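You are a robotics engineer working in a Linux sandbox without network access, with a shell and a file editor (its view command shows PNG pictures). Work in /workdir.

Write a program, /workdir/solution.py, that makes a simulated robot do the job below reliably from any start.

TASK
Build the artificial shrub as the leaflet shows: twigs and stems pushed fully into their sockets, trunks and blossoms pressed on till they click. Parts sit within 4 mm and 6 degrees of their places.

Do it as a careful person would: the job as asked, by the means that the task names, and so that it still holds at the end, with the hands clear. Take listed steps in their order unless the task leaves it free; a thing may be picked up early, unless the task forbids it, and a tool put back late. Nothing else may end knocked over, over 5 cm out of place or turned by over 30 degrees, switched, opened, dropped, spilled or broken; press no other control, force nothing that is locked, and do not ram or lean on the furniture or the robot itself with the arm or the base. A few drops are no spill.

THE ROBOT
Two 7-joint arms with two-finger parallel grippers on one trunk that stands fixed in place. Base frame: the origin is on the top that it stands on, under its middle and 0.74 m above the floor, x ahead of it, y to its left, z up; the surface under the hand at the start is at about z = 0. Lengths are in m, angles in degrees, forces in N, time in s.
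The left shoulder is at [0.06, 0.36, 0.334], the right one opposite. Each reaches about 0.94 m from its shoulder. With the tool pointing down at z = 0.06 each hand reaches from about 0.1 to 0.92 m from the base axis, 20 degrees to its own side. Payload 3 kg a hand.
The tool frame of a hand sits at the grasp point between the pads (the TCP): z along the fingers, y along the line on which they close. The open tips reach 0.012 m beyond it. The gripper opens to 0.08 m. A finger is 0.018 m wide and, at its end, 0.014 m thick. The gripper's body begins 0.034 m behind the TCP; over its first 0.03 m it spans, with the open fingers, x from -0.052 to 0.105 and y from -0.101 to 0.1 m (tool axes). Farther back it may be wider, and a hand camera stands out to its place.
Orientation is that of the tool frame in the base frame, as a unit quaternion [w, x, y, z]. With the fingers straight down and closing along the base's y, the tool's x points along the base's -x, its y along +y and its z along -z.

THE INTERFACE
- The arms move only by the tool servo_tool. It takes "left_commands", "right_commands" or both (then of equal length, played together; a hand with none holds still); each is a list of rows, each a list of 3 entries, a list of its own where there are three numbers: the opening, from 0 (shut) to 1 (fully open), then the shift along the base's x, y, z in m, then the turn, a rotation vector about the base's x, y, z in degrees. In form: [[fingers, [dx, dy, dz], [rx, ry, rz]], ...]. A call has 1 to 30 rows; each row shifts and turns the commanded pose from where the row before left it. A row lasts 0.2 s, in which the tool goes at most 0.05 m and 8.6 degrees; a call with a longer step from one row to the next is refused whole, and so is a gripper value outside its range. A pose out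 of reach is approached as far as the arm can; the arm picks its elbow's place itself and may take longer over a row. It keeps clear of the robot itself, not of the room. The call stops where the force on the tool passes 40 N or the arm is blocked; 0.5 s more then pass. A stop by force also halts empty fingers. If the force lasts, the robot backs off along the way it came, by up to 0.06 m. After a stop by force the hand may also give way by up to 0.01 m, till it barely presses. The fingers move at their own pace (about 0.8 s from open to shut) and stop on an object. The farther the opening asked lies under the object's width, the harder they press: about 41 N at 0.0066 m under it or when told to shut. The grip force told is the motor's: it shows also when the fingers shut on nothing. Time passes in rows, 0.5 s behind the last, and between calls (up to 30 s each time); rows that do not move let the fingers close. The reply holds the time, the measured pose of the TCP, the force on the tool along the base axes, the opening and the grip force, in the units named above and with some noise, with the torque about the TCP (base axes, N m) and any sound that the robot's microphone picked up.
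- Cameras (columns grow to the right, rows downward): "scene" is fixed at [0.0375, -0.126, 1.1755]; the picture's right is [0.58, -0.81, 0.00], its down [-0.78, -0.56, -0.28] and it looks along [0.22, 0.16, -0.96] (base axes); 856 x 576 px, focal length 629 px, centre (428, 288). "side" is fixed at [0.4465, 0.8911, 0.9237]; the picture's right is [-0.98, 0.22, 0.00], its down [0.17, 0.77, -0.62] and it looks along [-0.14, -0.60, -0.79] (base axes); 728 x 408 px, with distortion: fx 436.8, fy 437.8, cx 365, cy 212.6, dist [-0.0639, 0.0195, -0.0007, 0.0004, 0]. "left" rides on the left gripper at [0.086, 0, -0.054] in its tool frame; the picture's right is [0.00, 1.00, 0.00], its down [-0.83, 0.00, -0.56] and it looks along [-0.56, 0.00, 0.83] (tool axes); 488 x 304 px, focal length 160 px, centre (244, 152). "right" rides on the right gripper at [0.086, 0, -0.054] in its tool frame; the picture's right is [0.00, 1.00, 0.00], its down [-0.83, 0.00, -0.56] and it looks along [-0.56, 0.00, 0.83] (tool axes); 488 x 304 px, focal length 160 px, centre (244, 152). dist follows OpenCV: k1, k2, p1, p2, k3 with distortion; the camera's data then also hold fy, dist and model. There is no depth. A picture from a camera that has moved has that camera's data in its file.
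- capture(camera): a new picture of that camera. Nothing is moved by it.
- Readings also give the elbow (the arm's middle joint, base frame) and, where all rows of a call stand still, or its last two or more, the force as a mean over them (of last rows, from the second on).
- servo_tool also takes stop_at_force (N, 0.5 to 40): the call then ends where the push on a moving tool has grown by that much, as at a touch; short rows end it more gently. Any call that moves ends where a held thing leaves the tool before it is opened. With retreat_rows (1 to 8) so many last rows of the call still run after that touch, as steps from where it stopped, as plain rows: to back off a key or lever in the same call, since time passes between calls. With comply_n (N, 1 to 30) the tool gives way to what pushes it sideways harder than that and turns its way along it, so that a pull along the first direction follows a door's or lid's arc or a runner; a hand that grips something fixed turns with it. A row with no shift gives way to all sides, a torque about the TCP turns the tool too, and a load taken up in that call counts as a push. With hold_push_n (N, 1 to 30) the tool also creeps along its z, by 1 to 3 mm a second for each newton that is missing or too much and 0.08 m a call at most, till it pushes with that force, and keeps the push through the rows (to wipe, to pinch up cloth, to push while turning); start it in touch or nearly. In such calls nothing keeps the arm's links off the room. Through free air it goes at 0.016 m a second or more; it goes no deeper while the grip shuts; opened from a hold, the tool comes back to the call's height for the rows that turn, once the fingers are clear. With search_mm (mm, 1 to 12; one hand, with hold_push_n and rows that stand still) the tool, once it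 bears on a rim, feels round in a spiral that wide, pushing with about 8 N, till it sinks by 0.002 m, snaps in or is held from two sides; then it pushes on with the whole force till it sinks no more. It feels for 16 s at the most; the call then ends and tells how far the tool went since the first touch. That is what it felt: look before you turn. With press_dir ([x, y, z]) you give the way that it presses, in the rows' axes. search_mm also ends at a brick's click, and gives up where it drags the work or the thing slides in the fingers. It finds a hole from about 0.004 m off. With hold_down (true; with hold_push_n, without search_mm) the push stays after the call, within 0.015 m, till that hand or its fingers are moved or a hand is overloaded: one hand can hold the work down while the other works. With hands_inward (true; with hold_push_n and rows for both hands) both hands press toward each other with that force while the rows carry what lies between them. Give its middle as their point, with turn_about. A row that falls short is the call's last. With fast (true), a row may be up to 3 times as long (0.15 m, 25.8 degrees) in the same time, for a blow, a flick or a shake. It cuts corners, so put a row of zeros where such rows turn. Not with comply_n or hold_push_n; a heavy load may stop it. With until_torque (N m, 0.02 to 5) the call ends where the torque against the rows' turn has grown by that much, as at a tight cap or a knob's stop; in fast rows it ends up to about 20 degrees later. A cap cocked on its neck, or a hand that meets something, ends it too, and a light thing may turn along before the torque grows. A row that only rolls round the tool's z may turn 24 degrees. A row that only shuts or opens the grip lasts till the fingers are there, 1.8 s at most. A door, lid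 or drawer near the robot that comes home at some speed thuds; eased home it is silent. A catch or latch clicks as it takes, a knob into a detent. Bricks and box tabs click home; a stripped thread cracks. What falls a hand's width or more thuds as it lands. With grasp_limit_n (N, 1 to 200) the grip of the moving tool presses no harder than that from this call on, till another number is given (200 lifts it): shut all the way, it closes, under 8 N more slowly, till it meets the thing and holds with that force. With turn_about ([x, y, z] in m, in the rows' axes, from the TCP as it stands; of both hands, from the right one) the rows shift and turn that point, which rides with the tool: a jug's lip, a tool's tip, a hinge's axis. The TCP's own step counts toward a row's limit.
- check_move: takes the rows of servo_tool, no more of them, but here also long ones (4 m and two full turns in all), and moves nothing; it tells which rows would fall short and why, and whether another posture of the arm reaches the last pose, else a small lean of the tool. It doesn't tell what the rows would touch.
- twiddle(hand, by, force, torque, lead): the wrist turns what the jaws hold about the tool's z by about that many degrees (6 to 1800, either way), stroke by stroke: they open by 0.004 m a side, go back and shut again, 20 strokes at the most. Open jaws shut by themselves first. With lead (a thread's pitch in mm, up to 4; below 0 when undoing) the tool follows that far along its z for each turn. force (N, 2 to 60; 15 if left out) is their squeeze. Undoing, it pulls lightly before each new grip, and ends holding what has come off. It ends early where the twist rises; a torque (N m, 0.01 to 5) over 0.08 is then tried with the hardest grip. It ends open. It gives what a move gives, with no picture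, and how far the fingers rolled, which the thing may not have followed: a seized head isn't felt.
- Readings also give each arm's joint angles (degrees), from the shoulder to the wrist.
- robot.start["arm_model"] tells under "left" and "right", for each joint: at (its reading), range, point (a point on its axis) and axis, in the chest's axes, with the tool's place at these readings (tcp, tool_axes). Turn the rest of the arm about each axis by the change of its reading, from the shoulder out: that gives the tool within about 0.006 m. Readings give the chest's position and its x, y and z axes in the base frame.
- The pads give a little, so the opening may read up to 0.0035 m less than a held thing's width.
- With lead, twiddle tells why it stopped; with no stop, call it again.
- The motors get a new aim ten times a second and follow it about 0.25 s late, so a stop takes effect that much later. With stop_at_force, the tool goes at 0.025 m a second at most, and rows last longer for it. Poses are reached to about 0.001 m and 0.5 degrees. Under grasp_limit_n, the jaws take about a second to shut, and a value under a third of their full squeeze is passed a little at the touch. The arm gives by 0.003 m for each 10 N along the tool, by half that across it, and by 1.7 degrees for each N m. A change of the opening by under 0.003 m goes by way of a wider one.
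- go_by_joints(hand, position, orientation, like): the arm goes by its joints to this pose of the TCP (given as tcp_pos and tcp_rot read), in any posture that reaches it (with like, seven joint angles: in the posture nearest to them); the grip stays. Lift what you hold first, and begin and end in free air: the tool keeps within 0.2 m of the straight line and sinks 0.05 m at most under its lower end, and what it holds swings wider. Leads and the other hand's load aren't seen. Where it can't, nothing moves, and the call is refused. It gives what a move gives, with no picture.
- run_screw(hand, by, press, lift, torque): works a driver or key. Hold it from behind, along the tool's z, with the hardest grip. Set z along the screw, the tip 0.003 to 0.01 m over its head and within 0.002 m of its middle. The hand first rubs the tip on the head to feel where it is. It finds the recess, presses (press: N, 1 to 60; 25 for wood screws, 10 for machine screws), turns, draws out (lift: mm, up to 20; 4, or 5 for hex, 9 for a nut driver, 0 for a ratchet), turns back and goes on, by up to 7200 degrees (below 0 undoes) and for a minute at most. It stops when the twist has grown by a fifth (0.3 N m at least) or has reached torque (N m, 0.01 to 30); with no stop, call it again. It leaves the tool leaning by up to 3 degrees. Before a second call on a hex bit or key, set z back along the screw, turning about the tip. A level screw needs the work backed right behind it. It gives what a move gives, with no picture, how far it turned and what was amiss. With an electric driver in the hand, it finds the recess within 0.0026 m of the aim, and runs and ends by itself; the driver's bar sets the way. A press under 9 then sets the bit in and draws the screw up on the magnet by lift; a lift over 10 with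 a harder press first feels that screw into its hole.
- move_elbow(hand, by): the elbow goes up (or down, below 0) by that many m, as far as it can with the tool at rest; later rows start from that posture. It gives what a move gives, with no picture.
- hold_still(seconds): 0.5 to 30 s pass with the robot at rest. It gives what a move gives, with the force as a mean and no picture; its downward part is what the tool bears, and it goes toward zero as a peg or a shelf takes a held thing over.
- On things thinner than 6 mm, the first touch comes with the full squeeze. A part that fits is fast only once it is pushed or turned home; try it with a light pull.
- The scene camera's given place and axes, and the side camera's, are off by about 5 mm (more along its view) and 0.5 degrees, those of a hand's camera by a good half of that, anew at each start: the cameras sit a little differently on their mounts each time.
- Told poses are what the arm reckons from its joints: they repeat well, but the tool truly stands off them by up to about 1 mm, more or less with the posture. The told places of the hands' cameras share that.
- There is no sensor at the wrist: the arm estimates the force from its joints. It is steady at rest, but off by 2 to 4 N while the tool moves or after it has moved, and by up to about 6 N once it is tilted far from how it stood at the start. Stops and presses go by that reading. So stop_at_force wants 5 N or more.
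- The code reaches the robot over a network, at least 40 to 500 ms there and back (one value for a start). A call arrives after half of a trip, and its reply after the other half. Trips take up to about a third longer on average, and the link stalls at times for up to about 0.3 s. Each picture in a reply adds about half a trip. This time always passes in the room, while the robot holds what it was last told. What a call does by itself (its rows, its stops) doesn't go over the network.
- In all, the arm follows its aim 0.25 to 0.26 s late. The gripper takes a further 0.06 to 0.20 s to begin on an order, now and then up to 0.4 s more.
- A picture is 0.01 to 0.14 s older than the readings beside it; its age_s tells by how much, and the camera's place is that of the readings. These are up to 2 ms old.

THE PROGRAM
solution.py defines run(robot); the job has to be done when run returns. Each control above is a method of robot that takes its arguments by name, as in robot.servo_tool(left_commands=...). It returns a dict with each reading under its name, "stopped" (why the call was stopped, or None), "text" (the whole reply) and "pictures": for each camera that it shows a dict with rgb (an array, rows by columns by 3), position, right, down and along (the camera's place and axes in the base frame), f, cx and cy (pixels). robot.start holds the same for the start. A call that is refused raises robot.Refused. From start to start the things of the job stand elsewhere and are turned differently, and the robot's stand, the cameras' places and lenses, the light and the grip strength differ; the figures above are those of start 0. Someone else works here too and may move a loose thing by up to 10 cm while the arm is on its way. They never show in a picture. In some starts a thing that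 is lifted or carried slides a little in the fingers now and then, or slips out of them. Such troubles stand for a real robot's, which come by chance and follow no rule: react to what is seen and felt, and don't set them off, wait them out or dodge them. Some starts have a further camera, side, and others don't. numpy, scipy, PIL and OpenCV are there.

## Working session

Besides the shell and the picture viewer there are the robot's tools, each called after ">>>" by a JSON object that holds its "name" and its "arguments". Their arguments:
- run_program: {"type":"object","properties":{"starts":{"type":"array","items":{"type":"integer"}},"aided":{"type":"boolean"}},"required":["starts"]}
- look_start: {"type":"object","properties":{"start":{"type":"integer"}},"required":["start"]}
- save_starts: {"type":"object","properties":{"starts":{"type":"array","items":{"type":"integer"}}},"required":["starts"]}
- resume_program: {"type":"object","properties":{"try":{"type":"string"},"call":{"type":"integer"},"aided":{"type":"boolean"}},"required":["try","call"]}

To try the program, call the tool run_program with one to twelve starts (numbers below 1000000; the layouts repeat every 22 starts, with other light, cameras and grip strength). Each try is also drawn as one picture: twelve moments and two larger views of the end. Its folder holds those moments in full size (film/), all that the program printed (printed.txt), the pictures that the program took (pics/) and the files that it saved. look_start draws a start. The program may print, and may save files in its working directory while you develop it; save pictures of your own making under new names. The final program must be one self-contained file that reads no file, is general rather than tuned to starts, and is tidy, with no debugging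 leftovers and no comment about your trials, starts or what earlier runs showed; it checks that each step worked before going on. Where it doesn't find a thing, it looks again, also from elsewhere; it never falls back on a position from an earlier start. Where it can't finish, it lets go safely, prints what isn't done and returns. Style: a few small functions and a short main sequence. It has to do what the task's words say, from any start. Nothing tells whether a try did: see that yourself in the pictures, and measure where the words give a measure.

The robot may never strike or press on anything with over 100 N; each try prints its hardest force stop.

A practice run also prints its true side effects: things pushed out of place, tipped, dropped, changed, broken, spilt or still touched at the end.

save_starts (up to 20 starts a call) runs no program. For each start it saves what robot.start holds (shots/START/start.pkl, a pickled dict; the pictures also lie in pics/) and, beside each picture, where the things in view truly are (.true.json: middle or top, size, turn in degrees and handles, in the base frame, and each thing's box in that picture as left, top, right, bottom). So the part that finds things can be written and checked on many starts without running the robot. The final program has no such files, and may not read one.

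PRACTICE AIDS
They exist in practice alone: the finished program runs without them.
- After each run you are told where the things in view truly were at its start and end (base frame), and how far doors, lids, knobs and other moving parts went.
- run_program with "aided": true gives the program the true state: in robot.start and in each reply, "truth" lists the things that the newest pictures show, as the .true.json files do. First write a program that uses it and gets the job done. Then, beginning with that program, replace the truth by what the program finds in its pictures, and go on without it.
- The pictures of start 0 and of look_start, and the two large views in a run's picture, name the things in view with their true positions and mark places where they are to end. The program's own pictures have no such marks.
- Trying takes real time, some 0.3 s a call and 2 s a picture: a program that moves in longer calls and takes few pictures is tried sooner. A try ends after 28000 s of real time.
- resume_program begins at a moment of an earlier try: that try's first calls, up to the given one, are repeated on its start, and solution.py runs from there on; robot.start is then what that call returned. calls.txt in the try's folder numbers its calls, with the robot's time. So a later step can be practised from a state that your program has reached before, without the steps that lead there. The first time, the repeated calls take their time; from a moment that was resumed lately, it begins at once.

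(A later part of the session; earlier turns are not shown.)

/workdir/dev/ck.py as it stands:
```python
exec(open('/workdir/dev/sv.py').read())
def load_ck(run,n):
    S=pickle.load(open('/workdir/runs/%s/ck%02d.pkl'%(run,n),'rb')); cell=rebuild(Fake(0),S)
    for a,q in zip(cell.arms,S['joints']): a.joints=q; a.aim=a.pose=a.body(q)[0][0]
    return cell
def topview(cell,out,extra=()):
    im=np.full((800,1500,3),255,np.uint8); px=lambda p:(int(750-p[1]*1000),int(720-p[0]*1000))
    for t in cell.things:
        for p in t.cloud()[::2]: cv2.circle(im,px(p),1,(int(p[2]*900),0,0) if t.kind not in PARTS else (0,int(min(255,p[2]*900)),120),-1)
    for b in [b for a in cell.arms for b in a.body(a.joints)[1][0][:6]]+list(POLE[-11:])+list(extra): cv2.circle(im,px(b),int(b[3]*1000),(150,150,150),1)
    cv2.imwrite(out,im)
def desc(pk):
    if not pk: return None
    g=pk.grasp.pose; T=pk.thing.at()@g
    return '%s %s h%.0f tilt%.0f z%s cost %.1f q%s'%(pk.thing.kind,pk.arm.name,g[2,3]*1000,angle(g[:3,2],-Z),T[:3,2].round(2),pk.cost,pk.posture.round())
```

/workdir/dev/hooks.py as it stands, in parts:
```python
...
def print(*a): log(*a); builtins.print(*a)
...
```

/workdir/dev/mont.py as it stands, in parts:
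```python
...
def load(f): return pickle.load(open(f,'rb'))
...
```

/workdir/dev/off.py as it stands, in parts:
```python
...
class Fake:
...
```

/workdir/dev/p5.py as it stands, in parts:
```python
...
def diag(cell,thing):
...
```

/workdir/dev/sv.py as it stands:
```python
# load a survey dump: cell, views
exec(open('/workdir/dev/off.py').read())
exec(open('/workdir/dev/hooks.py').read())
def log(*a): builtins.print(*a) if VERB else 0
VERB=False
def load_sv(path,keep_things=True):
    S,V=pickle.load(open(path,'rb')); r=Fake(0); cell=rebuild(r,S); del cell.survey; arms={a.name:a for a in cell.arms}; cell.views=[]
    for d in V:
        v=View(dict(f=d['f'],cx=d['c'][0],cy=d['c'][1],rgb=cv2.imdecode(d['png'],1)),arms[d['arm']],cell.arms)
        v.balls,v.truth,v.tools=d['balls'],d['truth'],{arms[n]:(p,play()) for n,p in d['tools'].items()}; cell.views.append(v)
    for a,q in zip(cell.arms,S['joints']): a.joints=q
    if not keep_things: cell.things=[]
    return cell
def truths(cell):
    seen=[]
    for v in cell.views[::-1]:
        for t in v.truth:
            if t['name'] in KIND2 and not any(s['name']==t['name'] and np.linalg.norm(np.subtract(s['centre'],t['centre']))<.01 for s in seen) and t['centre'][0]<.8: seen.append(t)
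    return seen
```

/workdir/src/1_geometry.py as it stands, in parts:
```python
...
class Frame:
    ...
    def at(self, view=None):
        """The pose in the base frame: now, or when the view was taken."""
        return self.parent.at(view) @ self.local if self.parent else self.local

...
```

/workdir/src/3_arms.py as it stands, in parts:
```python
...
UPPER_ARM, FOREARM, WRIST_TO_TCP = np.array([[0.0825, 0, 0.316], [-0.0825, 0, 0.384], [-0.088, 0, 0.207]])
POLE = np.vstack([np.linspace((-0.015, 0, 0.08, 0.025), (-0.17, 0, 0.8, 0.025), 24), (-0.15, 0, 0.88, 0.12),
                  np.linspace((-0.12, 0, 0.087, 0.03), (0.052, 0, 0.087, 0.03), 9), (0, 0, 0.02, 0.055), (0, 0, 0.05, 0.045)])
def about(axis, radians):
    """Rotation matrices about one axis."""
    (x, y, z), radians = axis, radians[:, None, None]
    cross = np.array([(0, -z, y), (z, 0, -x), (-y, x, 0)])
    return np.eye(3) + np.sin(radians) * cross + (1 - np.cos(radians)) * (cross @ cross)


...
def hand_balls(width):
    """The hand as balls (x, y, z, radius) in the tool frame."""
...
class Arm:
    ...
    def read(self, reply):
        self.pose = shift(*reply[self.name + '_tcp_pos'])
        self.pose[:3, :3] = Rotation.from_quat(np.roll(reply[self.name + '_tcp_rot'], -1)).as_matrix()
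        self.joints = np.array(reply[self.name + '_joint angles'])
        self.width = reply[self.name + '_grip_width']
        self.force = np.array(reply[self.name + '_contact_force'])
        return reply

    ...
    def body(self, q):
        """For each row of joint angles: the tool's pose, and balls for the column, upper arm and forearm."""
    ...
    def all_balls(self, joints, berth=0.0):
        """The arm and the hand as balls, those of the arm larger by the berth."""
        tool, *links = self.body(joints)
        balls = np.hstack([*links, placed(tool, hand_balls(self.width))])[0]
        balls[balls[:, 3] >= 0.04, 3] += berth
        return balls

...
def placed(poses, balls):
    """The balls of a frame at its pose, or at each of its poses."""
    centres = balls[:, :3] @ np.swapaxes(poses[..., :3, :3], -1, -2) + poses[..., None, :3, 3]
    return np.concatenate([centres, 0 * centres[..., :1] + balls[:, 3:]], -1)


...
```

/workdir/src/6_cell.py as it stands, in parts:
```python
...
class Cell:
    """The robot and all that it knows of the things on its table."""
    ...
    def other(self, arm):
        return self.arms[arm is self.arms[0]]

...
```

```bash
cd /workdir; export OMP_NUM_THREADS=1 OPENBLAS_NUM_THREADS=1; cat > dev/cal1.py <<'E'
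exec(open('/workdir/dev/ck.py').read())
D=pickle.load(open('/workdir/runs/038_start49/data.pkl','rb'))
cell=Cell(Fake(49%22))
def pairs(a,b):
    d=np.linalg.norm(a[:,None,:3]-b[None,:,:3],axis=2)-a[:,None,3]-b[None,:,3]; i=np.unravel_index(d.argmin(),d.shape); return d[i]*1000,i
for k,d in enumerate(D):
    if "meet" not in d['txt']: continue
    arm=cell.arms[d['arm']=='right']; o=cell.other(arm)
    tool,col,up,fo=arm.body(d['q']); hb=hand_balls(d['w']); hand=placed(tool,hb)[0]; col,up,fo=col[0],up[0],fo[0]
    o.width=.08; ob=o.all_balls(d['qo'])
    r=dict(hc=pairs(hand,col),hu=pairs(hand,up),fc=pairs(fo[3:],col),ho=pairs(hand,ob),fo=pairs(np.vstack([up,fo]),ob),hp=pairs(np.vstack([hand,fo]),POLE))
    print(k,d['arm'][0],int(d['own']),'q4 %.0f'%d['q'][3],'p',d['pose'][:3,3].round(2),' '.join('%s %.0f%s'%(n,g,(int(i[0]),int(i[1]))) for n,(g,i) in r.items() if g<60))
print(np.c_[np.arange(len(hb)),hb].round(3)[22:])
E
python3 dev/cal1.py
```

```text
0 l 1 q4 163 p [0.04 0.48 0.05] hc 19(49, 1) fc 38(1, 7)
1 l 1 q4 174 p [0.19 0.25 0.13] hc 41(38, 7) fc 5(2, 7)
2 l 1 q4 171 p [0.01 0.55 0.02] hc 10(10, 0) fc 27(2, 6)
3 l 1 q4 170 p [0.18 0.42 0.05] hc 39(47, 1) fc 16(2, 7)
4 l 1 q4 165 p [0.17 0.48 0.09] hc 26(0, 2)
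5 l 1 q4 172 p [0.11 0.52 0.02] hc 20(46, 6) fc 27(3, 4)
6 l 1 q4 170 p [0.23 0.46 0.02] hc 26(10, 1) fc 26(3, 4)
7 l 1 q4 172 p [0.22 0.47 0.02] hc 26(11, 1) fc 14(2, 7)
8 l 1 q4 174 p [0.22 0.33 0.09] fc 41(4, 7)
9 l 1 q4 171 p [0.12 0.49 0.09] hc 45(53, 1) fc 11(2, 7)
12 l 1 q4 168 p [0.14 0.46 0.02] hc 15(55, 1)
13 l 1 q4 166 p [0.13 0.47 0.02] hc 32(38, 2)
15 l 1 q4 166 p [0.15 0.26 0.13] hc 45(0, 3) fc 20(2, 6)
20 l 1 q4 173 p [0.24 0.38 0.05] fc 11(2, 7)
21 l 1 q4 174 p [0.16 0.48 0.02] hc 26(10, 1) fc 58(4, 7)
22 l 1 q4 162 p [0.08 0.48 0.13] hc 35(53, 2) fc 39(2, 6)
23 l 1 q4 172 p [0.05 0.49 0.13] hc 33(38, 4) fc 47(4, 7)
24 l 1 q4 172 p [0.03 0.51 0.05] hc 24(38, 3) fc 56(4, 6)
25 l 1 q4 173 p [0.04 0.48 0.09] hc 22(47, 0) fc 13(2, 6)
26 l 1 q4 170 p [0.06 0.56 0.02] hc 19(0, 1) fc 29(2, 6)
27 l 1 q4 172 p [0.05 0.51 0.02] hc 8(0, 0) fc 32(3, 4)
28 l 1 q4 170 p [0.1  0.55 0.02] hc 22(38, 1)
30 l 1 q4 170 p [0.16 0.51 0.05] hc 24(0, 1)
31 l 1 q4 163 p [0.09 0.48 0.09] hc 33(49, 1)
32 l 1 q4 168 p [0.22 0.46 0.02] hc 31(38, 1)
35 l 1 q4 172 p [0.12 0.55 0.02] hc 16(35, 1)
36 l 1 q4 174 p [0.21 0.42 0.13] fc -6(2, 6)
37 l 1 q4 170 p [0.25 0.44 0.02] hc 26(21, 1) fc 28(3, 4)
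38 l 1 q4 160 p [0.18 0.37 0.09] hc 36(47, 1) fc 43(1, 6)
39 l 1 q4 170 p [0.17 0.52 0.02] hc 23(11, 1) fc 25(3, 4)
40 l 1 q4 172 p [0.04 0.54 0.02] hc 12(0, 0) fc 22(3, 4)
41 l 1 q4 173 p [0.19 0.38 0.13] hc 29(38, 4) fc 44(4, 6)
42 l 1 q4 174 p [0.22 0.39 0.13] fc -7(2, 6)
45 l 1 q4 171 p [0.12 0.55 0.02] hc 22(11, 1) fc 59(5, 6)
46 l 1 q4 172 p [0.19 0.49 0.02] hc 9(46, 5) fc 51(5, 4)
47 l 1 q4 174 p [0.15 0.42 0.13] hc 38(47, 2) fc -5(2, 6)
48 l 1 q4 169 p [0.12 0.49 0.02] hc 29(11, 1) fc 21(2, 6)
49 l 1 q4 171 p [0.2  0.39 0.13] hc 41(0, 3) fc 55(4, 6)
50 l 0 q4 117 p [ 0.12 -0.24  0.02] ho 39(38, 2)
51 l 0 q4 82 p [ 0.24 -0.33  0.05] ho 9(46, 7) fo 26(13, 7)
52 l 0 q4 102 p [ 0.16 -0.28  0.13] ho 38(38, 7)
53 l 0 q4 101 p [ 0.25 -0.27  0.02] ho 39(38, 1) fo 54(13, 7)
54 l 0 q4 84 p [ 0.19 -0.28  0.13] ho 42(10, 3) fo 34(13, 7)
55 l 0 q4 106 p [ 0.15 -0.27  0.13] ho 43(38, 7)
56 l 0 q4 107 p [ 0.25 -0.27  0.02] ho 29(10, 1)
57 l 0 q4 121 p [ 0.18 -0.2   0.05] ho 42(11, 2)
58 l 0 q4 123 p [ 0.14 -0.2   0.09] ho 44(11, 2)
59 l 0 q4 124 p [ 0.07 -0.19  0.13] ho 10(10, 3)
60 l 0 q4 78 p [ 0.26 -0.33  0.02] ho 36(46, 7) fo 49(13, 7)
61 l 0 q4 94 p [ 0.21 -0.34  0.09] ho 19(45, 7) fo 33(13, 7)
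62 l 0 q4 114 p [ 0.15 -0.28  0.13] ho 40(38, 7)
63 l 0 q4 126 p [ 0.11 -0.16  0.02] ho 29(10, 1) hp 42(29, 33)
64 l 0 q4 129 p [ 0.09 -0.17  0.09] ho 42(11, 2) hp 56(21, 33)
65 l 0 q4 84 p [ 0.18 -0.31  0.09] ho 12(38, 4) fo 21(13, 7)
66 l 0 q4 120 p [ 0.09 -0.16  0.13] ho 40(10, 3)
67 l 0 q4 130 p [ 0.09 -0.16  0.05] ho 37(11, 2) hp 42(21, 33)
68 l 0 q4 121 p [ 0.02 -0.21  0.09] ho 40(46, 9) hp 31(64, 8)
69 l 0 q4 114 p [ 0.16 -0.23  0.02] ho 40(38, 2)
70 l 0 q4 84 p [ 0.25 -0.26  0.05] ho 38(46, 7) fo 43(13, 7)
71 l 0 q4 103 p [ 0.23 -0.25  0.02] ho 30(21, 1)
72 l 0 q4 112 p [ 0.15 -0.18  0.02] ho 26(46, 7)
73 l 0 q4 115 p [ 0.22 -0.23  0.09] ho 28(46, 7)
74 l 0 q4 95 p [ 0.19 -0.31  0.02] ho 36(36, 1)
75 l 0 q4 81 p [ 0.26 -0.41  0.09] ho 36(10, 2) fo 52(13, 7)
76 l 0 q4 123 p [ 0.03 -0.24  0.13] ho 23(36, 4) hp 36(65, 6)
77 l 0 q4 116 p [ 0.16 -0.28  0.13] ho 47(47, 2)
78 l 0 q4 128 p [ 0.02 -0.21  0.13] ho 35(11, 3)
79 l 0 q4 110 p [ 0.18 -0.19  0.02] ho 37(0, 1)
80 l 0 q4 84 p [ 0.18 -0.22  0.02] ho 29(11, 1)
81 l 0 q4 114 p [ 0.07 -0.23  0.02] ho 38(36, 1) fo 29(13, 5) hp 43(60, 11)
82 l 0 q4 119 p [ 0.17 -0.27  0.13] ho 33(38, 7) fo 38(13, 7)
83 l 0 q4 114 p [ 0.19 -0.3   0.13] ho 34(38, 7) fo 23(13, 7)
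84 l 0 q4 119 p [ 0.11 -0.22  0.05] ho 29(21, 0) hp 19(46, 4)
85 l 0 q4 121 p [ 0.06 -0.21  0.02] ho 36(38, 2) fo 56(13, 5) hp 36(60, 11)
86 l 0 q4 114 p [ 0.19 -0.27  0.13] ho 39(0, 3) fo 25(13, 7) hp 14(59, 14)
87 l 0 q4 88 p [ 0.18 -0.31  0.05] ho 36(38, 3) fo 37(13, 7)
88 l 0 q4 122 p [ 0.14 -0.21  0.13] ho 4(41, 5)
89 l 0 q4 119 p [ 0.09 -0.24  0.05] ho 32(53, 1) fo 49(13, 7)
90 l 0 q4 101 p [ 0.23 -0.3   0.05] ho 42(38, 2) fo 29(13, 7)
91 l 0 q4 118 p [ 0.19 -0.2   0.09] ho 41(38, 3)
92 l 0 q4 104 p [ 0.24 -0.26  0.09] ho 31(46, 7)
93 l 0 q4 123 p [ 0.05 -0.2   0.05] ho 38(38, 3) hp 43(60, 12)
94 l 0 q4 85 p [ 0.19 -0.37  0.09] ho 42(55, 1) fo 53(13, 7)
95 r 1 q4 170 p [ 0.15 -0.27  0.09] hc 31(38, 4) hp 40(62, 7)
96 r 1 q4 171 p [ 0.16 -0.44  0.13] hc 27(38, 4) fc 57(4, 7)
97 r 1 q4 172 p [ 0.07 -0.56  0.02] hc 19(10, 1) fc 11(3, 5)
98 r 1 q4 161 p [ 0.19 -0.32  0.13] hc 43(53, 2) fc 44(2, 7)
99 r 1 q4 174 p [ 0.18 -0.21  0.02] hc 31(0, 1) fc 17(3, 5)
100 r 1 q4 172 p [ 0.24 -0.47  0.02] hc 20(22, 1)
101 r 1 q4 169 p [ 0.26 -0.29  0.02] hc 33(38, 1)
103 r 1 q4 171 p [ 0.26 -0.35  0.02] hc 27(11, 1)
104 r 1 q4 169 p [ 0.08 -0.47  0.13] hc 30(49, 2)
105 r 1 q4 174 p [ 0.23 -0.37  0.13] fc -6(2, 6)
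106 r 1 q4 171 p [ 0.22 -0.46  0.02] hc 34(0, 1) fc 23(3, 4)
107 r 1 q4 168 p [ 0.27 -0.36  0.02] hc 29(0, 1) fc 28(3, 4)
108 r 1 q4 169 p [ 0.21 -0.22  0.02] hc 33(11, 1)
109 r 1 q4 162 p [ 0.08 -0.49  0.13] hc 33(49, 2)
110 r 1 q4 165 p [ 0.11 -0.46  0.13] hc 33(49, 2) fc 36(2, 6)
111 r 1 q4 172 p [ 0.27 -0.36  0.02] hc 29(21, 1) fc 53(5, 6)
113 r 1 q4 169 p [ 0.23 -0.24  0.02] hc 31(0, 1)
114 r 1 q4 174 p [ 0.23 -0.38  0.09] hc 55(38, 4) fc 40(4, 7)
115 r 1 q4 174 p [ 0.03 -0.19  0.09] hc 53(38, 4) fc 9(2, 7) hp 43(46, 7)
116 r 1 q4 174 p [ 0.22 -0.33  0.02] hc 5(46, 7) fc 15(3, 4)
117 r 1 q4 160 p [ 0.11 -0.25  0.09] hc 40(55, 1) fc 45(1, 7)
118 r 1 q4 167 p [ 0.2  -0.2   0.02] hc 28(41, 2) fc 32(2, 7)
119 r 1 q4 172 p [ 0.2  -0.5   0.02] hc 24(0, 1) fc 52(5, 7)
120 r 1 q4 171 p [ 0.21 -0.46  0.02] hc 17(46, 5) fc 58(5, 4)
121 r 1 q4 170 p [ 0.09 -0.55  0.02] hc 27(29, 2)
122 r 1 q4 172 p [ 0.02 -0.55  0.02] hc 11(0, 0) fc 55(4, 3)
123 r 1 q4 171 p [ 0.05 -0.23  0.09] hc 37(38, 4) fc 56(4, 7) hp 28(64, 7)
125 r 1 q4 172 p [ 0.26 -0.34  0.02] hc 27(21, 1) fc 57(4, 7)
127 r 1 q4 170 p [ 0.04 -0.56  0.02] hc 15(10, 0) fc 57(5, 6)
128 r 1 q4 169 p [ 0.26 -0.29  0.02] hc 36(11, 1) fc 51(3, 5)
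129 r 1 q4 166 p [ 0.27 -0.32  0.02] hc 34(38, 1)
131 r 1 q4 171 p [ 0.21 -0.23  0.05] hc 36(21, 1) fc 39(3, 5)
132 r 1 q4 169 p [ 0.05 -0.14  0.02] hc 34(21, 0) hp 47(0, 33)
133 r 1 q4 174 p [ 0.19 -0.38  0.09] hc 39(38, 4) fc 41(4, 6)
134 r 1 q4 173 p [ 0.18 -0.51  0.02] hc 19(10, 1)
135 r 1 q4 171 p [ 0.12 -0.54  0.02] hc 18(10, 1) fc 57(5, 6)
136 r 1 q4 162 p [ 0.07 -0.52  0.05] hc 23(21, 1) fc 31(1, 6)
137 r 1 q4 169 p [ 0.06 -0.56  0.02] hc 21(29, 2)
138 r 1 q4 167 p [ 0.2  -0.35  0.09] hc 38(49, 1)
140 r 1 q4 167 p [ 0.02 -0.48  0.09] hc 23(49, 0)
141 r 1 q4 170 p [ 0.19 -0.33  0.02] hc 32(21, 1)
142 r 1 q4 168 p [ 0.04 -0.55  0.02] hc 26(29, 2)
143 r 1 q4 173 p [ 0.03 -0.51  0.09] hc 35(38, 4) fc 47(4, 6)
144 r 1 q4 170 p [ 0.1  -0.53  0.05] hc 13(0, 0)
145 r 1 q4 174 p [ 0.2  -0.29  0.05] hc 43(53, 1) fc 43(4, 6)
146 r 1 q4 167 p [ 0.17 -0.54  0.02] hc 32(21, 1) fc 16(2, 6)
147 r 1 q4 168 p [ 0.14 -0.18  0.02] hc 29(11, 1)
148 r 1 q4 172 p [ 0.19 -0.5   0.02] hc 22(21, 1) fc 17(3, 5)
149 r 1 q4 169 p [ 0.27 -0.32  0.02] hc 16(46, 7)
151 r 1 q4 170 p [ 0.18 -0.54  0.02] hc 29(10, 1)
152 r 1 q4 172 p [ 0.22 -0.43  0.02] hc 11(46, 5) fc 52(5, 4)
153 r 1 q4 164 p [ 0.15 -0.46  0.02] hc 33(38, 2) fc 20(2, 7)
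155 r 1 q4 174 p [ 0.17 -0.51  0.02] hc 25(0, 1) fc 1(3, 5)
156 r 1 q4 173 p [ 0.15 -0.26  0.09] hc 41(38, 4) fc 14(2, 7)
157 r 1 q4 171 p [ 0.26 -0.31  0.02] hc 28(0, 1) fc 59(5, 7)
158 r 1 q4 172 p [ 0.23 -0.46  0.02] hc 23(0, 1)
159 r 1 q4 173 p [ 0.15 -0.5   0.13] hc 19(11, 3) fc 46(4, 6)
160 r 1 q4 161 p [ 0.16 -0.41  0.05] hc 23(49, 1)
161 r 0 q4 111 p [0.18 0.28 0.05] ho 40(53, 1) fo 44(13, 5)
162 r 0 q4 115 p [0.2  0.3  0.13] ho 36(38, 7) fo 35(13, 7)
163 r 0 q4 131 p [0.12 0.16 0.02] ho 37(38, 1) hp 36(65, 4)
164 r 0 q4 114 p [0.2  0.23 0.13] ho 20(45, 7) fo 48(15, 7)
165 r 0 q4 119 p [0.1  0.23 0.13] ho 46(53, 2) hp 59(46, 6)
166 r 0 q4 116 p [0.18 0.23 0.09] ho 16(46, 7) fo 52(15, 7)
167 r 0 q4 111 p [0.16 0.21 0.13] ho 11(41, 7) fo 31(13, 9)
168 r 0 q4 112 p [0.18 0.21 0.02] ho 31(21, 1) fo 60(13, 7)
169 r 0 q4 128 p [0.09 0.18 0.05] ho 31(11, 0) hp 33(65, 5)
170 r 0 q4 126 p [0.06 0.19 0.05] ho 25(11, 0) hp 25(65, 4)
171 r 0 q4 124 p [0.1  0.2  0.13] ho 9(29, 4)
172 r 0 q4 124 p [0.07 0.2  0.13] ho 7(29, 4) hp 52(65, 8)
173 r 0 q4 131 p [0.11 0.18 0.09] ho 40(11, 2) hp 43(65, 5)
174 r 0 q4 120 p [0.14 0.22 0.13] ho 14(42, 7) fo 57(15, 7)
175 r 0 q4 129 p [-0.01  0.16  0.09] ho 38(10, 2) hp 31(0, 31)
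176 r 0 q4 81 p [0.27 0.33 0.05] ho 37(46, 7) fo 38(13, 7)
177 r 0 q4 119 p [0.14 0.22 0.13] ho 9(42, 7) fo 56(15, 7)
178 r 0 q4 126 p [0.08 0.23 0.13] ho 41(38, 5) fo 60(13, 9)
179 r 0 q4 125 p [0.08 0.19 0.05] ho 24(10, 0) hp 41(65, 5)
180 r 0 q4 124 p [0.08 0.15 0.05] ho 38(10, 1) hp 55(11, 33)
181 r 0 q4 129 p [-0.    0.18  0.09] ho 42(21, 2) hp 25(65, 5)
182 r 0 q4 119 p [0.08 0.22 0.02] ho 32(21, 1) fo 46(13, 5) hp 56(59, 12)
183 r 0 q4 131 p [0.01 0.17 0.09] ho 40(21, 2) hp 23(61, 12)
184 r 0 q4 111 p [0.19 0.21 0.09] ho 43(0, 2) fo 46(13, 7)
185 r 0 q4 116 p [0.08 0.23 0.13] ho -2(46, 9) fo 43(15, 9)
186 r 0 q4 126 p [0.08 0.15 0.02] ho 32(11, 0) hp 58(65, 5)
187 r 0 q4 105 p [0.15 0.22 0.13] ho 20(0, 3) fo 28(13, 7)
188 r 0 q4 124 p [0.1  0.23 0.13] ho 45(47, 2) fo 47(13, 9)
189 r 0 q4 120 p [0.15 0.27 0.13] ho 41(36, 4) fo 40(13, 9)
190 r 0 q4 110 p [0.19 0.29 0.13] ho 15(44, 7) fo 35(13, 7)
191 r 0 q4 122 p [0.12 0.18 0.02] ho 32(0, 1)
192 r 0 q4 122 p [0.14 0.19 0.02] ho 39(38, 2) hp 49(59, 12)
193 r 0 q4 123 p [0.02 0.22 0.08] ho 43(36, 3) hp 28(65, 5)
194 r 0 q4 116 p [0.17 0.22 0.09] ho 18(46, 7)
195 r 0 q4 121 p [0.14 0.23 0.05] ho 44(36, 2) hp 34(59, 13)
196 r 0 q4 123 p [0.08 0.24 0.13] ho 26(36, 4) hp 58(65, 6)
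197 r 0 q4 121 p [0.09 0.16 0.02] ho 28(10, 0)
198 r 0 q4 118 p [0.07 0.17 0.05] ho 31(46, 5) hp 49(65, 6)
199 r 0 q4 116 p [0.14 0.24 0.13] ho 19(41, 7) fo 55(15, 7)
200 r 0 q4 107 p [0.16 0.27 0.09] ho 9(38, 3) fo 38(15, 7)
201 r 0 q4 115 p [0.17 0.25 0.09] ho 5(38, 3) fo 39(13, 7)
[[22.     0.    -0.078 -0.063  0.026]
 [23.     0.    -0.052 -0.063  0.026]
 [24.     0.    -0.026 -0.063  0.026]
 [25.     0.     0.    -0.063  0.026]
 [26.     0.     0.026 -0.063  0.026]
 [27.     0.     0.052 -0.063  0.026]
 [28.     0.     0.078 -0.063  0.026]
 [29.     0.    -0.075 -0.088  0.03 ]
 [30.     0.    -0.05  -0.088  0.03 ]
 [31.     0.    -0.025 -0.088  0.03 ]
 [32.     0.     0.    -0.088  0.03 ]
 [33.     0.     0.025 -0.088  0.03 ]
 [34.     0.     0.05  -0.088  0.03 ]
 [35.     0.     0.075 -0.088  0.03 ]
 [36.    -0.038  0.    -0.056  0.019]
 [37.    -0.038  0.    -0.072  0.019]
 [38.     0.093  0.    -0.065  0.019]
 [39.     0.066  0.    -0.076  0.009]
 [40.     0.048  0.    -0.083  0.009]
 [41.     0.     0.07  -0.125  0.03 ]
 [42.     0.    -0.07  -0.125  0.03 ]
 [43.     0.     0.    -0.14   0.048]
 [44.     0.     0.    -0.175  0.048]
 [45.     0.     0.    -0.21   0.048]
 [46.     0.     0.    -0.25   0.048]
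 [47.    -0.003 -0.022  0.006  0.007]
 [48.    -0.003 -0.022 -0.004  0.007]
 [49.     0.003 -0.022  0.006  0.007]
 [50.     0.003 -0.022 -0.004  0.007]
 [51.     0.    -0.028 -0.016  0.011]
 [52.     0.    -0.032 -0.027  0.012]
 [53.    -0.003  0.022  0.006  0.007]
 [54.    -0.003  0.022 -0.004  0.007]
 [55.     0.003  0.022  0.006  0.007]
 [56.     0.003  0.022 -0.004  0.007]
 [57.     0.     0.028 -0.016  0.011]
 [58.     0.     0.032 -0.027  0.012]]
```

```bash
cd /workdir; sed -n 140,163p runs/038_start49/log.txt | cut -c1-250; ls runs/038_start49 | head -20; grep -n "^ *\(65[5-9]\|66[0-6]\|67[89]\|68[0-7]\)\b" runs/038_start49/calls.txt | cut -c1-330
```

```text
 953 #649 refused [  75.2  -69.6 -104.9  161.   -34.    95.1 -102.2] [  83.  -71.  -98.  165.  -40.   95. -112.]
 953 #649 refused [  75.2  -69.6 -104.9  161.   -34.    95.1 -102.2] [  79.  -70. -102.  163.  -37.   95. -107.]
 954 #650       reply servo_tool left hand out of reach, approached as far as the arm can: row 1 (row 1: the arm would meet the robot's body; short by 0.004 m and 3.0 degrees)
 954 #650     miss [ -7.1 -10.9   1.4] [3.2 5.4 9. ]
 954 #650 off left [  79.  -70. -102.  163.  -37.   95. -107.] [  76.  -70. -105.  161.  -34.   95. -103.]
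 958 #654       reply servo_tool left hand out of reach, approached as far as the arm can: row 1 (row 1: the arm would meet the robot's body; short by 0.007 m and 0.0 degrees)
 958 #654 21 left True [-45.  51.  -0.] w 1 (row 1: the arm would meet the robot's body; short by 0.007 m and 0.0 degrees)
 960 #656   route 169
 963 #658       reply go_by_joints stops so far: 1, the hardest at 44 N | stopped (left hand): the force on the tool passed its limit at 44 N (the readings are from after the stop) (hand on the robot's body); the commanded pose is now 
 963 #658 T the left arm was stopped [  81.9  -80.8 -104.3  165.5  -40.1   93.9 -105.6] [ 4.6 -5.2 -4.6]
 964 #659 T there is no free way for the left arm [  82.   -80.8 -104.3  165.5  -40.1   93.9 -105.7] [ 2.2 -5.1 -3.5]
 979 #665       reply servo_tool left hand out of reach, approached as far as the arm can: row 4 (row 4: joint 2, 4 at its end (1 is at the shoulder); short by 0.005 m and 0.0 degrees) | the left upper arm leant on something, up to 3
 979 #665 T the left arm was stopped [-116.1  -83.5  107.   174.1   75.6   81.1  -87.9] [ 1.3  0.2 -1.8]
 985 #669       reply servo_tool left hand out of reach, approached as far as the arm can: row 5 (row 5: joint 4 at its end (1 is at the shoulder); short by 0.011 m and 0.0 degrees) | stops so far: 2, the hardest at 44 N
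 985 #669 25 left True [ -5. -30.   0.] w 5 (row 5: joint 4 at its end (1 is at the shoulder); short by 0.011 m and 0.0 degrees) | stops so far: 2, th
 988 #671   route 95
1001 #678       reply servo_tool left hand out of reach, approached as far as the arm can: row 7 (row 7: joint 2, 4 at its end (1 is at the shoulder); short by 0.012 m and 0.0 degrees) | stops so far: 2, the hardest at 44 N
1001 #678 26 left True [-3. 12. -0.] w 7 (row 7: joint 2, 4 at its end (1 is at the shoulder); short by 0.012 m and 0.0 degrees) | stops so far: 2,
1002 #679       reply servo_tool left hand out of reach, approached as far as the arm can: row 2 (row 2: the arm would meet the robot's body; short by 0.013 m and 0.0 degrees) | stops so far: 2, the hardest at 44 N
1002 #679     miss [  8.6 -31.   -0.1] [-0.   0.3  0.2]
1012 #686       reply go_by_joints stops so far: 3, the hardest at 52 N | stopped (left hand): the force on the tool passed its limit at 52 N (the readings are from after the stop); the commanded pose is now the measured one
1012 #686 T the left arm was stopped [  23.9  -23.3   -9.   164.3   52.1   78.8 -151.1] [-3.3  3.9 16. ]
1018 #690 refused [  13.   -41.6   57.1  170.1   46.7   93.2 -186. ] [   5.  -53.   81.  171.   54.   96. -203.]
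1019 #691 refused [  10.9  -43.    67.1  170.9   48.2   90.7 -193.1] [   5.  -53.   81.  171.   54.   96. -203.]
calls.txt
data.pkl
film
film.png
log.txt
pics
printed.txt
solution.py
655:655 960.5 s servo_tool
656:656 962.3 s go_by_joints
657:657 963.4 s go_by_joints
658:658 964.3 s servo_tool
659:659 967.4 s servo_tool
660:660 969.0 s go_by_joints
661:661 971.1 s go_by_joints
662:662 974.3 s go_by_joints
663:663 977.3 s go_by_joints
664:664 978.9 s servo_tool
665:665 980.2 s servo_tool
666:666 982.2 s go_by_joints
678:678 1002.2 s servo_tool
679:679 1003.2 s servo_tool
680:680 1005.6 s go_by_joints
681:681 1007.3 s go_by_joints
682:682 1008.5 s go_by_joints
683:683 1009.6 s go_by_joints
684:684 1010.6 s go_by_joints
685:685 1011.7 s go_by_joints
686:686 1013.0 s servo_tool
687:687 1014.4 s go_by_joints
```

```bash
cd /workdir; export OMP_NUM_THREADS=1 OPENBLAS_NUM_THREADS=1; grep -h "leant" runs/038_start49/log.txt | head -3; grep -l "leant" runs/*/log.txt; grep -c "stopped" runs/03[67]*/log.txt; cat > dev/cal2.py <<'E'
exec(open('/workdir/dev/ck.py').read())
cell=load_ck('037_start49',1)
def pairs(a,b):
    d=np.linalg.norm(a[:,None,:3]-b[None,:,:3],axis=2)-a[:,None,3]-b[None,:,3]; i=np.unravel_index(d.argmin(),d.shape); return round(d[i]*1000),int(i[0]),int(i[1])
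arm=cell.arms[0]
print(arm.low,arm.high)
for q in ([81.9,-80.8,-104.3,165.5,-40.1,93.9,-105.6],[-116.1,-83.5,107,174.1,75.6,81.1,-87.9],[23.9,-23.3,-9,164.3,52.1,78.8,-151.1],[48.5,2.4,38.6,164.9,3.8,74.5,6.7],[75.2,-69.6,-104.9,161,-34,95.1,-102.2],[45.4,60.2,-82.4,161.7,56.4,117.2,-34.9],[11.6,-43.9,74.2,171.8,48.5,86.2,-194.9]):
    tool,col,up,fo=arm.body(np.array(q)); hand=placed(tool,hand_balls(.064))[0]; col,up,fo=col[0],up[0],fo[0]
    print(tool[0,:3,3].round(3),tool[0,:3,2].round(2),'low %.3f'%(hand[:,2]-hand[:,3]).min(),'hc',pairs(hand,col),'hu',pairs(hand,up),'fc',pairs(fo,col),'uc',pairs(up[2:],col[:6]),'pole',pairs(np.vstack([hand,fo,up]),POLE))
print([(t.kind,t.at()[:3,3].round(2)) for t in cell.things])
E
python3 dev/cal2.py
```

```text
 979 #665       reply servo_tool left hand out of reach, approached as far as the arm can: row 4 (row 4: joint 2, 4 at its end (1 is at the shoulder); short by 0.005 m and 0.0 degrees) | the left upper arm leant on something, up to 3
3177 #1998       reply servo_tool right hand out of reach, approached as far as the arm can: row 1 (row 1: the arm would meet the robot's body; short by 0.004 m and 0.0 degrees) | the right wrist leant on something, up to 13 N | stops
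3177 #1998 212 right False [-6. 63. -1.] ow 1 (row 1: the arm would meet the robot's body; short by 0.004 m and 0.0 degrees) | the right wrist leant on
runs/038_start49/log.txt
runs/036_start44/log.txt:0
runs/036_start45/log.txt:0
runs/036_start46/log.txt:0
runs/036_start47/log.txt:1
runs/036_start48/log.txt:0
runs/036_start49/log.txt:0
runs/036_start50/log.txt:0
runs/036_start51/log.txt:0
runs/036_start52/log.txt:0
runs/036_start53/log.txt:0
runs/036_start54/log.txt:0
runs/036_start55/log.txt:0
runs/037_start26/log.txt:2
runs/037_start38/log.txt:0
runs/037_start44/log.txt:1
runs/037_start49/log.txt:0
runs/037_start50/log.txt:3
runs/037_start52/log.txt:1
runs/037_start54/log.txt:0
runs/037_start55/log.txt:0
runs/037_start56/log.txt:1
runs/037_start57/log.txt:2
runs/037_start58/log.txt:0
runs/037_start59/log.txt:0
[-164.  -99. -164.    6. -164.    6. -209.] [164.  99. 164. 174. 164. 179. 119.]
[0.158 0.254 0.151] [-0.87 -0.18 -0.45] low 0.078 hc (43, 47, 3) hu (167, 0, 0) fc (29, 5, 6) uc (83, 0, 5) pole (210, 10, 33)
[0.089 0.546 0.089] [-0.48 -0.15 -0.86] low 0.075 hc (52, 11, 2) hu (153, 42, 0) fc (44, 7, 7) uc (81, 0, 5) pole (201, 70, 7)
[0.257 0.147 0.249] [-0.55 -0.68 -0.48] low 0.180 hc (119, 0, 5) hu (181, 29, 0) fc (160, 7, 6) uc (121, 0, 5) pole (250, 49, 33)
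[0.049 0.237 0.116] [-0.12  0.87 -0.48] low 0.091 hc (42, 55, 2) hu (130, 38, 0) fc (106, 5, 7) uc (125, 0, 5) pole (29, 65, 6)
[0.182 0.308 0.142] [-0.88 -0.29 -0.37] low 0.065 hc (36, 47, 3) hu (167, 0, 0) fc (60, 5, 6) uc (93, 0, 5) pole (271, 53, 33)
[0.198 0.409 0.132] [-0.1  -0.9  -0.43] low 0.103 hc (40, 55, 2) hu (134, 38, 0) fc (106, 7, 6) uc (101, 0, 5) pole (249, 68, 8)
[0.066 0.217 0.129] [-0.44  0.52 -0.74] low 0.095 hc (46, 47, 2) hu (158, 37, 0) fc (52, 7, 7) uc (112, 0, 5) pole (55, 64, 8)
[('planter', array([ 0.32,  0.05, -0.  ])), ('stem', array([ 0.13, -0.13,  0.  ])), ('twig', array([0.48, 0.24, 0.  ])), ('stem', array([0.49, 0.01, 0.  ])), ('blossom', array([ 0.45, -0.13,  0.  ])), ('blossom', array([ 0.17, -0.25,  0.  ])), ('blossom', array([ 0.25, -0.07,  0.  ])), ('ring', array([ 0.28, -0.31,  0.  ])), ('twig', array([0.41, 0.57, 0.  ])), ('twig', array([0.37, 0.36, 0.01])), ('stem', array([ 0.39, -0.31,  0.  ])), ('twig', array([0.26, 0.51, 0.  ])), ('lower', array([0.18, 0.23, 0.  ])), ('twig block', array([0.37, 0.32, 0.  ])), ('upper', array([0.14, 0.05, 0.  ])), ('stem block', array([ 0.36, -0.18, -0.  ])), ('leaflet', array([ 0.62, -0.28,  0.  ])), ('trunk block', array([ 0.24,  0.3 , -0.  ]))]
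```

View /workdir/runs/038_start49/film.png

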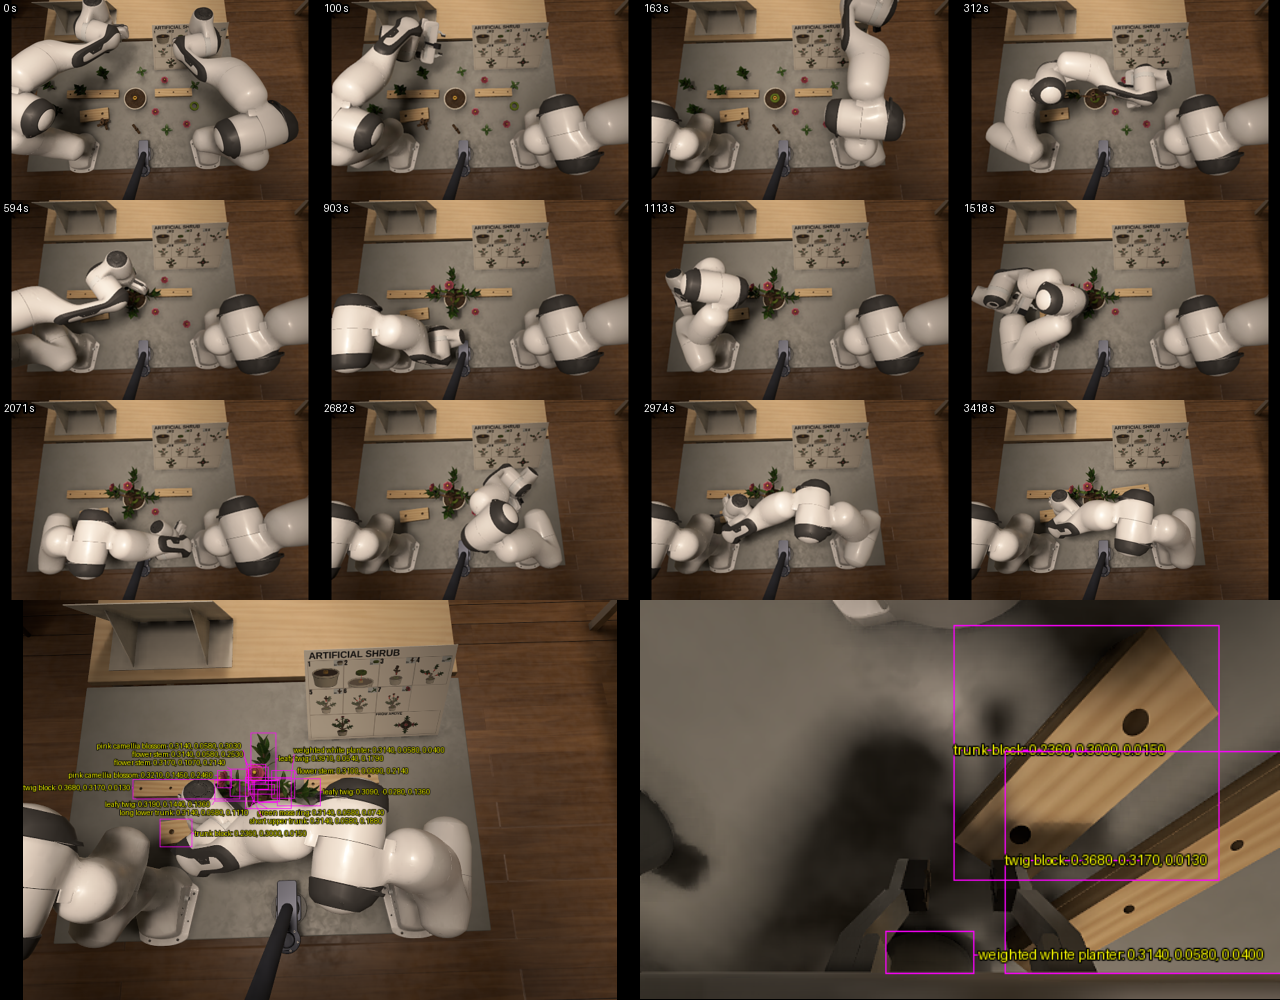

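```bash
cd /workdir; export OMP_NUM_THREADS=1 OPENBLAS_NUM_THREADS=1; cat > dev/cal3.py <<'E'
exec(open('/workdir/dev/ck.py').read())
from scipy.optimize import least_squares
D=[d for d in pickle.load(open('/workdir/runs/038_start49/data.pkl','rb')) if 'meet' in d['txt']]
cell=Cell(Fake(5))
def frames(arm,q):
    a=np.radians(np.atleast_2d(q))*arm.signs
    r1=about(Z,a[:,0]); r2=r1@about(Y,a[:,1]); r3=r2@about(Z,a[:,2]); r4=r3@about(Y,a[:,3]); r5=r4@about(Z,a[:,4]); r6=r5@about(Y,a[:,5]); r7=r6@about(Z,a[:,6])
    s=arm.shoulder; e=s+r3[0]@UPPER_ARM; w=e+r4[0]@FOREARM; t=w+r6[0]@WRIST_TO_TCP; M=np.diag([1,arm.mirror,1])
    return dict(b=(s,M),t=(s,r1[0]@M),u=(s,r2[0]@M),e=(e,r3[0]@M),f=(w,r5[0]@M),w=(w,r6[0]@M),h=(t,r7[0]))
FIX=[('b',-0.07,0,-0.3,0.08),('b',0,0,-0.29,0.075),('b',0,0,-0.23,0.065),('t',0,0,-0.17,0.06),('t',0,0,-0.11,0.062),('t',0,0,-0.06,0.065),('t',0,-0.07,0,0.06),('t',0,0.07,0,0.06),('t',0,0,0,0.06)]
UP=[('u',0,0.03,0.07,0.06),('u',0,0,0.13,0.06),('u',0,0,0.19,0.06)]
FORE=[('f',0,0,-0.3,0.062),('f',0,0,-0.24,0.06),('f',0,0.03,-0.19,0.055),('f',0,0.07,-0.14,0.04),('f',0,0.08,-0.1,0.04),('f',0,0.08,-0.05,0.045),('f',0,0.075,0,0.055),('f',0,0.01,0,0.053),('w',-0.045,0,0,0.052)]
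B0=np.array([b[1:] for b in FIX+UP+FORE]); FR=[b[0] for b in FIX+UP+FORE]
S=[]
for d in D:
    arm=cell.arms[d['arm']=='right']; F=frames(arm,d['q']); G=F if d['own'] else frames(cell.other(arm),d['qo'])
    hb=hand_balls(d['w']); H=np.c_[hb[:,:3]@F['h'][1].T+F['h'][0],hb[:,3]]
    fs=[(G if i<12 else F)[k] for i,k in enumerate(FR)]
    S.append((d['own'],H,np.array([f[0] for f in fs]),np.array([f[1] for f in fs])))
own=np.array([s[0] for s in S]); H=np.array([s[1] for s in S]); O=np.array([s[2] for s in S]); R=np.array([s[3] for s in S])
grp=np.array([0]*22+[1]*14+[2,2,3,3,3,4,4,5,5,5,6]+[7]*12)
def model(x):
    B=B0+x[:B0.size].reshape(-1,4); P=np.dstack([O+np.einsum('nbij,bj->nbi',R,B[:,:3]),np.tile(B[:,3],(len(S),1))])
    h=H.copy(); h[...,3]+=x[B0.size:-2][grp]
    mov=np.hstack([h,P[:,12:]]); d=np.linalg.norm(mov[:,:,None,:3]-P[:,None,:12,:3],axis=3)-mov[:,:,None,3]-P[:,None,:12,3]
    d[np.ix_(own,np.arange(59,62))]=1; d[np.ix_(own,np.arange(62,68),np.arange(9,12))]=1
    pole=np.linalg.norm(mov[:,:,None,:3]-POLE[:,:3],axis=3)-mov[:,:,None,3]-POLE[:,3]-0.013
    return d-.04-np.where(own,x[-1],x[-2])[:,None,None],pole.min((1,2))
def res(x):
    d,p=model(x); g=np.minimum(d.min((1,2)),p)
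    return np.r_[g/.002,x[:B0.size]/.008,x[B0.size:]/.004]
x=np.zeros(B0.size+8+2); print(np.percentile(res(x)[:len(S)]*2,[0,5,25,50,75,95,100]).round(1))
x=least_squares(res,x,loss='soft_l1',x_scale=.003,max_nfev=60).x
g=res(x)[:len(S)]*2; print(np.percentile(g,[0,5,25,50,75,95,100]).round(1))
for k,b0,b in zip(FR,B0,B0+x[:B0.size].reshape(-1,4)): print(k,b0,b.round(3))
print((x[B0.size:]*1000).round(1))
d,p=model(x)
for i in np.flatnonzero(abs(g)>5): print(i,own[i],g[i].round(1),np.unravel_index(d[i].argmin(),d[i].shape),p[i].round(3),D[i]['q'].round())
E
time python3 dev/cal3.py
```

```text
[-44.6 -33.3 -20.7 -10.8  -3.5   2.7   6.9]
[-14.1  -4.3  -1.4  -0.    1.4   3.5   7.3]
b [-0.07  0.   -0.3   0.08] [-0.068  0.008 -0.298  0.082]
b [ 0.     0.    -0.29   0.075] [ 0.007  0.006 -0.282  0.072]
b [ 0.     0.    -0.23   0.065] [ 0.005  0.006 -0.228  0.074]
t [ 0.    0.   -0.17  0.06] [ 0.007 -0.001 -0.173  0.052]
t [ 0.     0.    -0.11   0.062] [-0.002 -0.012 -0.112  0.057]
t [ 0.     0.    -0.06   0.065] [-0.011 -0.005 -0.054  0.062]
t [ 0.   -0.07  0.    0.06] [-0.006 -0.073 -0.009  0.052]
t [0.   0.07 0.   0.06] [-0.005  0.074  0.005  0.052]
t [0.   0.   0.   0.06] [0.   0.   0.   0.06]
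u [0.   0.03 0.07 0.06] [0.011 0.028 0.068 0.049]
u [0.   0.   0.13 0.06] [ 0.001 -0.001  0.13   0.059]
u [0.   0.   0.19 0.06] [0.   0.   0.19 0.06]
f [ 0.     0.    -0.3    0.062] [ 0.001 -0.    -0.3    0.063]
f [ 0.    0.   -0.24  0.06] [ 0.   -0.   -0.24  0.06]
f [ 0.     0.03  -0.19   0.055] [ 0.     0.03  -0.19   0.055]
f [ 0.    0.07 -0.14  0.04] [ 0.    0.07 -0.14  0.04]
f [ 0.    0.08 -0.1   0.04] [-0.001  0.081 -0.103  0.036]
f [ 0.     0.08  -0.05   0.045] [-0.011  0.08  -0.047  0.037]
f [0.    0.075 0.    0.055] [-0.     0.07  -0.001  0.05 ]
f [0.    0.01  0.    0.053] [ 0.002  0.    -0.005  0.066]
w [-0.045  0.     0.     0.052] [-0.045  0.    -0.     0.052]
[ -0.8  -3.9   2.2   0.1 -12.9  -3.5  -4.6   4.1 -14.9 -15.8]
3 True 7.0 (np.int64(63), np.int64(7)) 0.361 [-116.   25.   66.  170.  -31.   52. -151.]
10 True -5.3 (np.int64(55), np.int64(1)) 0.377 [ 15.  47. -62. 168.  75.  79. -29.]
47 False -12.0 (np.int64(21), np.int64(2)) 0.08 [  56.   24.   27.  124.   28.   43. -121.]
54 False 7.2 (np.int64(21), np.int64(2)) 0.077 [-142.  -31. -141.  120.   24.   59. -132.]
56 False 5.8 (np.int64(36), np.int64(2)) 0.029 [-126.  -34. -141.  121.  -35.   37.   12.]
61 False 7.3 (np.int64(10), np.int64(2)) 0.138 [-138.  -36. -145.  115.  -57.   38.  -82.]
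76 False -8.9 (np.int64(10), np.int64(2)) 0.067 [ 57.  24.  28. 122. -41.  41. -69.]
151 False -7.7 (np.int64(0), np.int64(2)) 0.066 [ 48.  26.  38. 124. -25.  38. -64.]
152 False -8.2 (np.int64(0), np.int64(2)) 0.048 [ 47.  26.  41. 124. -28.  39. -49.]
180 False -10.6 (np.int64(38), np.int64(2)) 0.155 [ 52.  39.  28. 107.  -4.  40.  85.]
181 False -14.1 (np.int64(38), np.int64(2)) 0.111 [ 86.  31.  -8. 115.  34.  30.  95.]
real	2m12.858s
user	1m52.190s
sys	0m20.226s
```

```bash
cd /workdir; export OMP_NUM_THREADS=1 OPENBLAS_NUM_THREADS=1; cp -r src old/src_e; python3 - <<'E'
s=open('dev/cal3.py').read()
s=s[:s.index('def res(x)')]
s+='''
def show(rows,fing=0,m=.028):
    x=np.zeros(B0.size+10); x[:B0.size]=(np.array(rows)-B0).ravel(); x[-2:]=m-.04; x[-3]=fing
    d,p=model(x); g=np.minimum(d.min((1,2)),p)*1000
    for o in (1,0): print(np.percentile(g[own==o],[0,5,25,50,75,90,95,100]).round(1))
    for i in np.flatnonzero(g>1): print(i,int(own[i]),g[i].round(1),[int(k) for k in np.unravel_index(d[i].argmin(),d[i].shape)],end=' | ')
    print()
R1=[(-0.068,0,-0.3,0.082),(0.005,0,-0.282,0.073),(0.003,0,-0.228,0.075),(0,0,-0.173,0.057),(0,-0.012,-0.112,0.06),(0,-0.005,-0.055,0.066),(0,-0.073,0,0.055),(0,0.073,0,0.055),(0,0,0,.06),
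(0,0.03,0.07,0.056),(0,0,0.13,0.06),(0,0,0.19,0.06),(0,0,-0.3,0.064),(0,0,-0.24,0.062),(0,0.03,-0.19,0.055),(0,0.07,-0.14,0.04),(0,0.08,-0.1,0.04),(0,0.08,-0.05,0.042),(0,0.073,0,0.052),(0,0,-0.005,0.064),(-0.045,0,0,0.052)]
show(R1); show(R1,m=.026); show(R1,.004,.026)
'''
open('dev/cal4.py','w').write(s)
E
python3 dev/cal4.py
```

```text
[-25.9 -20.9 -12.1  -7.1  -4.1  -1.1   0.8   5.6]
[-26.4 -15.2  -4.2   0.8   3.7   5.9   6.9   8.1]Traceback (most recent call last):
  File "/workdir/dev/cal4.py", line 38, in <module>
    show(R1); show(R1,m=.026); show(R1,.004,.026)
    ~~~~^^^^
  File "/workdir/dev/cal4.py", line 34, in show
    for i in np.flatnonzero(g>1): print(i,int(own[i]),g[i].round(1),[int(k) for k in np.unravel_index(d[i].argmin(),d[i].shape)],end=' | ')
                                  ~~~~~^^^^^^^^^^^^^^^^^^^^^^^^^^^^^^^^^^^^^^^^^^^^^^^^^^^^^^^^^^^^^^^^^^^^^^^^^^^^^^^^^^^^^^^^^^^^^^^^^^^^
TypeError: print() got an unexpected keyword argument 'end'
```

```bash
cd /workdir; export OMP_NUM_THREADS=1 OPENBLAS_NUM_THREADS=1; python3 - <<'E'
s=open('dev/cal4.py').read().replace("    for i in np.flatnonzero(g>1): print(","    for i in np.flatnonzero(g>2): builtins.print(")
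s=s[:s.index('R1=[')]
s+='''print([a.mirror for a in cell.arms])
R1=[(-0.068,0.008,-0.3,0.082),(0.007,0.006,-0.282,0.073),(0.005,0.006,-0.228,0.075),(0,0,-0.173,0.06),(0,-0.012,-0.112,0.06),(0,-0.005,-0.055,0.066),(0,-0.073,0,0.055),(0,0.073,0,0.055),(0,0,0,.06),
(0,0.03,0.07,0.056),(0,0,0.13,0.06),(0,0,0.19,0.06),(0,0,-0.3,0.064),(0,0,-0.24,0.062),(0,0.03,-0.19,0.055),(0,0.07,-0.14,0.04),(0,0.08,-0.1,0.04),(0,0.08,-0.05,0.042),(0,0.073,0,0.052),(0,0,-0.005,0.064),(-0.045,0,0,0.052)]
show(R1); show(R1,m=.026); show(R1,.004,.026)
'''
open('dev/cal4.py','w').write(s)
E
python3 dev/cal4.py
```

```text
[np.float64(-1.0), np.float64(1.0)]
[-25.9 -20.9  -8.9  -6.2  -3.1  -0.9  -0.4   1. ]
[-26.4 -17.8  -7.3  -4.   -1.2   1.2   1.6   3.7]
54 0 2.1 [21, 2] | 56 0 3.7 [36, 2] | 61 0 2.4 [10, 2] | 
[-23.9 -18.9  -6.9  -4.2  -1.1   1.1   1.6   3. ]
[-24.4 -15.8  -5.3  -2.    0.6   3.2   3.6   5.7]
16 1 2.6 [49, 2] | 37 1 3.0 [47, 2] | 42 0 3.6 [53, 2] | 43 0 2.3 [49, 2] | 50 0 3.2 [49, 2] | 54 0 4.1 [21, 2] | 56 0 5.7 [36, 2] | 61 0 4.4 [10, 2] | 65 0 2.8 [47, 2] | 66 0 3.2 [49, 2] | 70 0 3.1 [55, 2] | 71 0 3.3 [55, 2] | 72 0 3.2 [55, 1] | 82 0 2.6 [55, 2] | 84 1 2.0 [55, 2] | 96 1 2.8 [49, 2] | 145 0 3.2 [53, 2] | 158 0 3.5 [55, 2] | 173 0 3.9 [36, 2] | 178 0 3.2 [46, 5] | 
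[-23.9 -18.9  -7.5  -4.6  -2.6  -1.3  -0.9   0.7]
[-24.4 -15.8  -5.3  -2.5  -0.8   0.5   2.8   5.7]
54 0 4.1 [21, 2] | 56 0 5.7 [36, 2] | 61 0 4.4 [10, 2] | 173 0 3.9 [36, 2] | 178 0 3.2 [46, 5] | 
```

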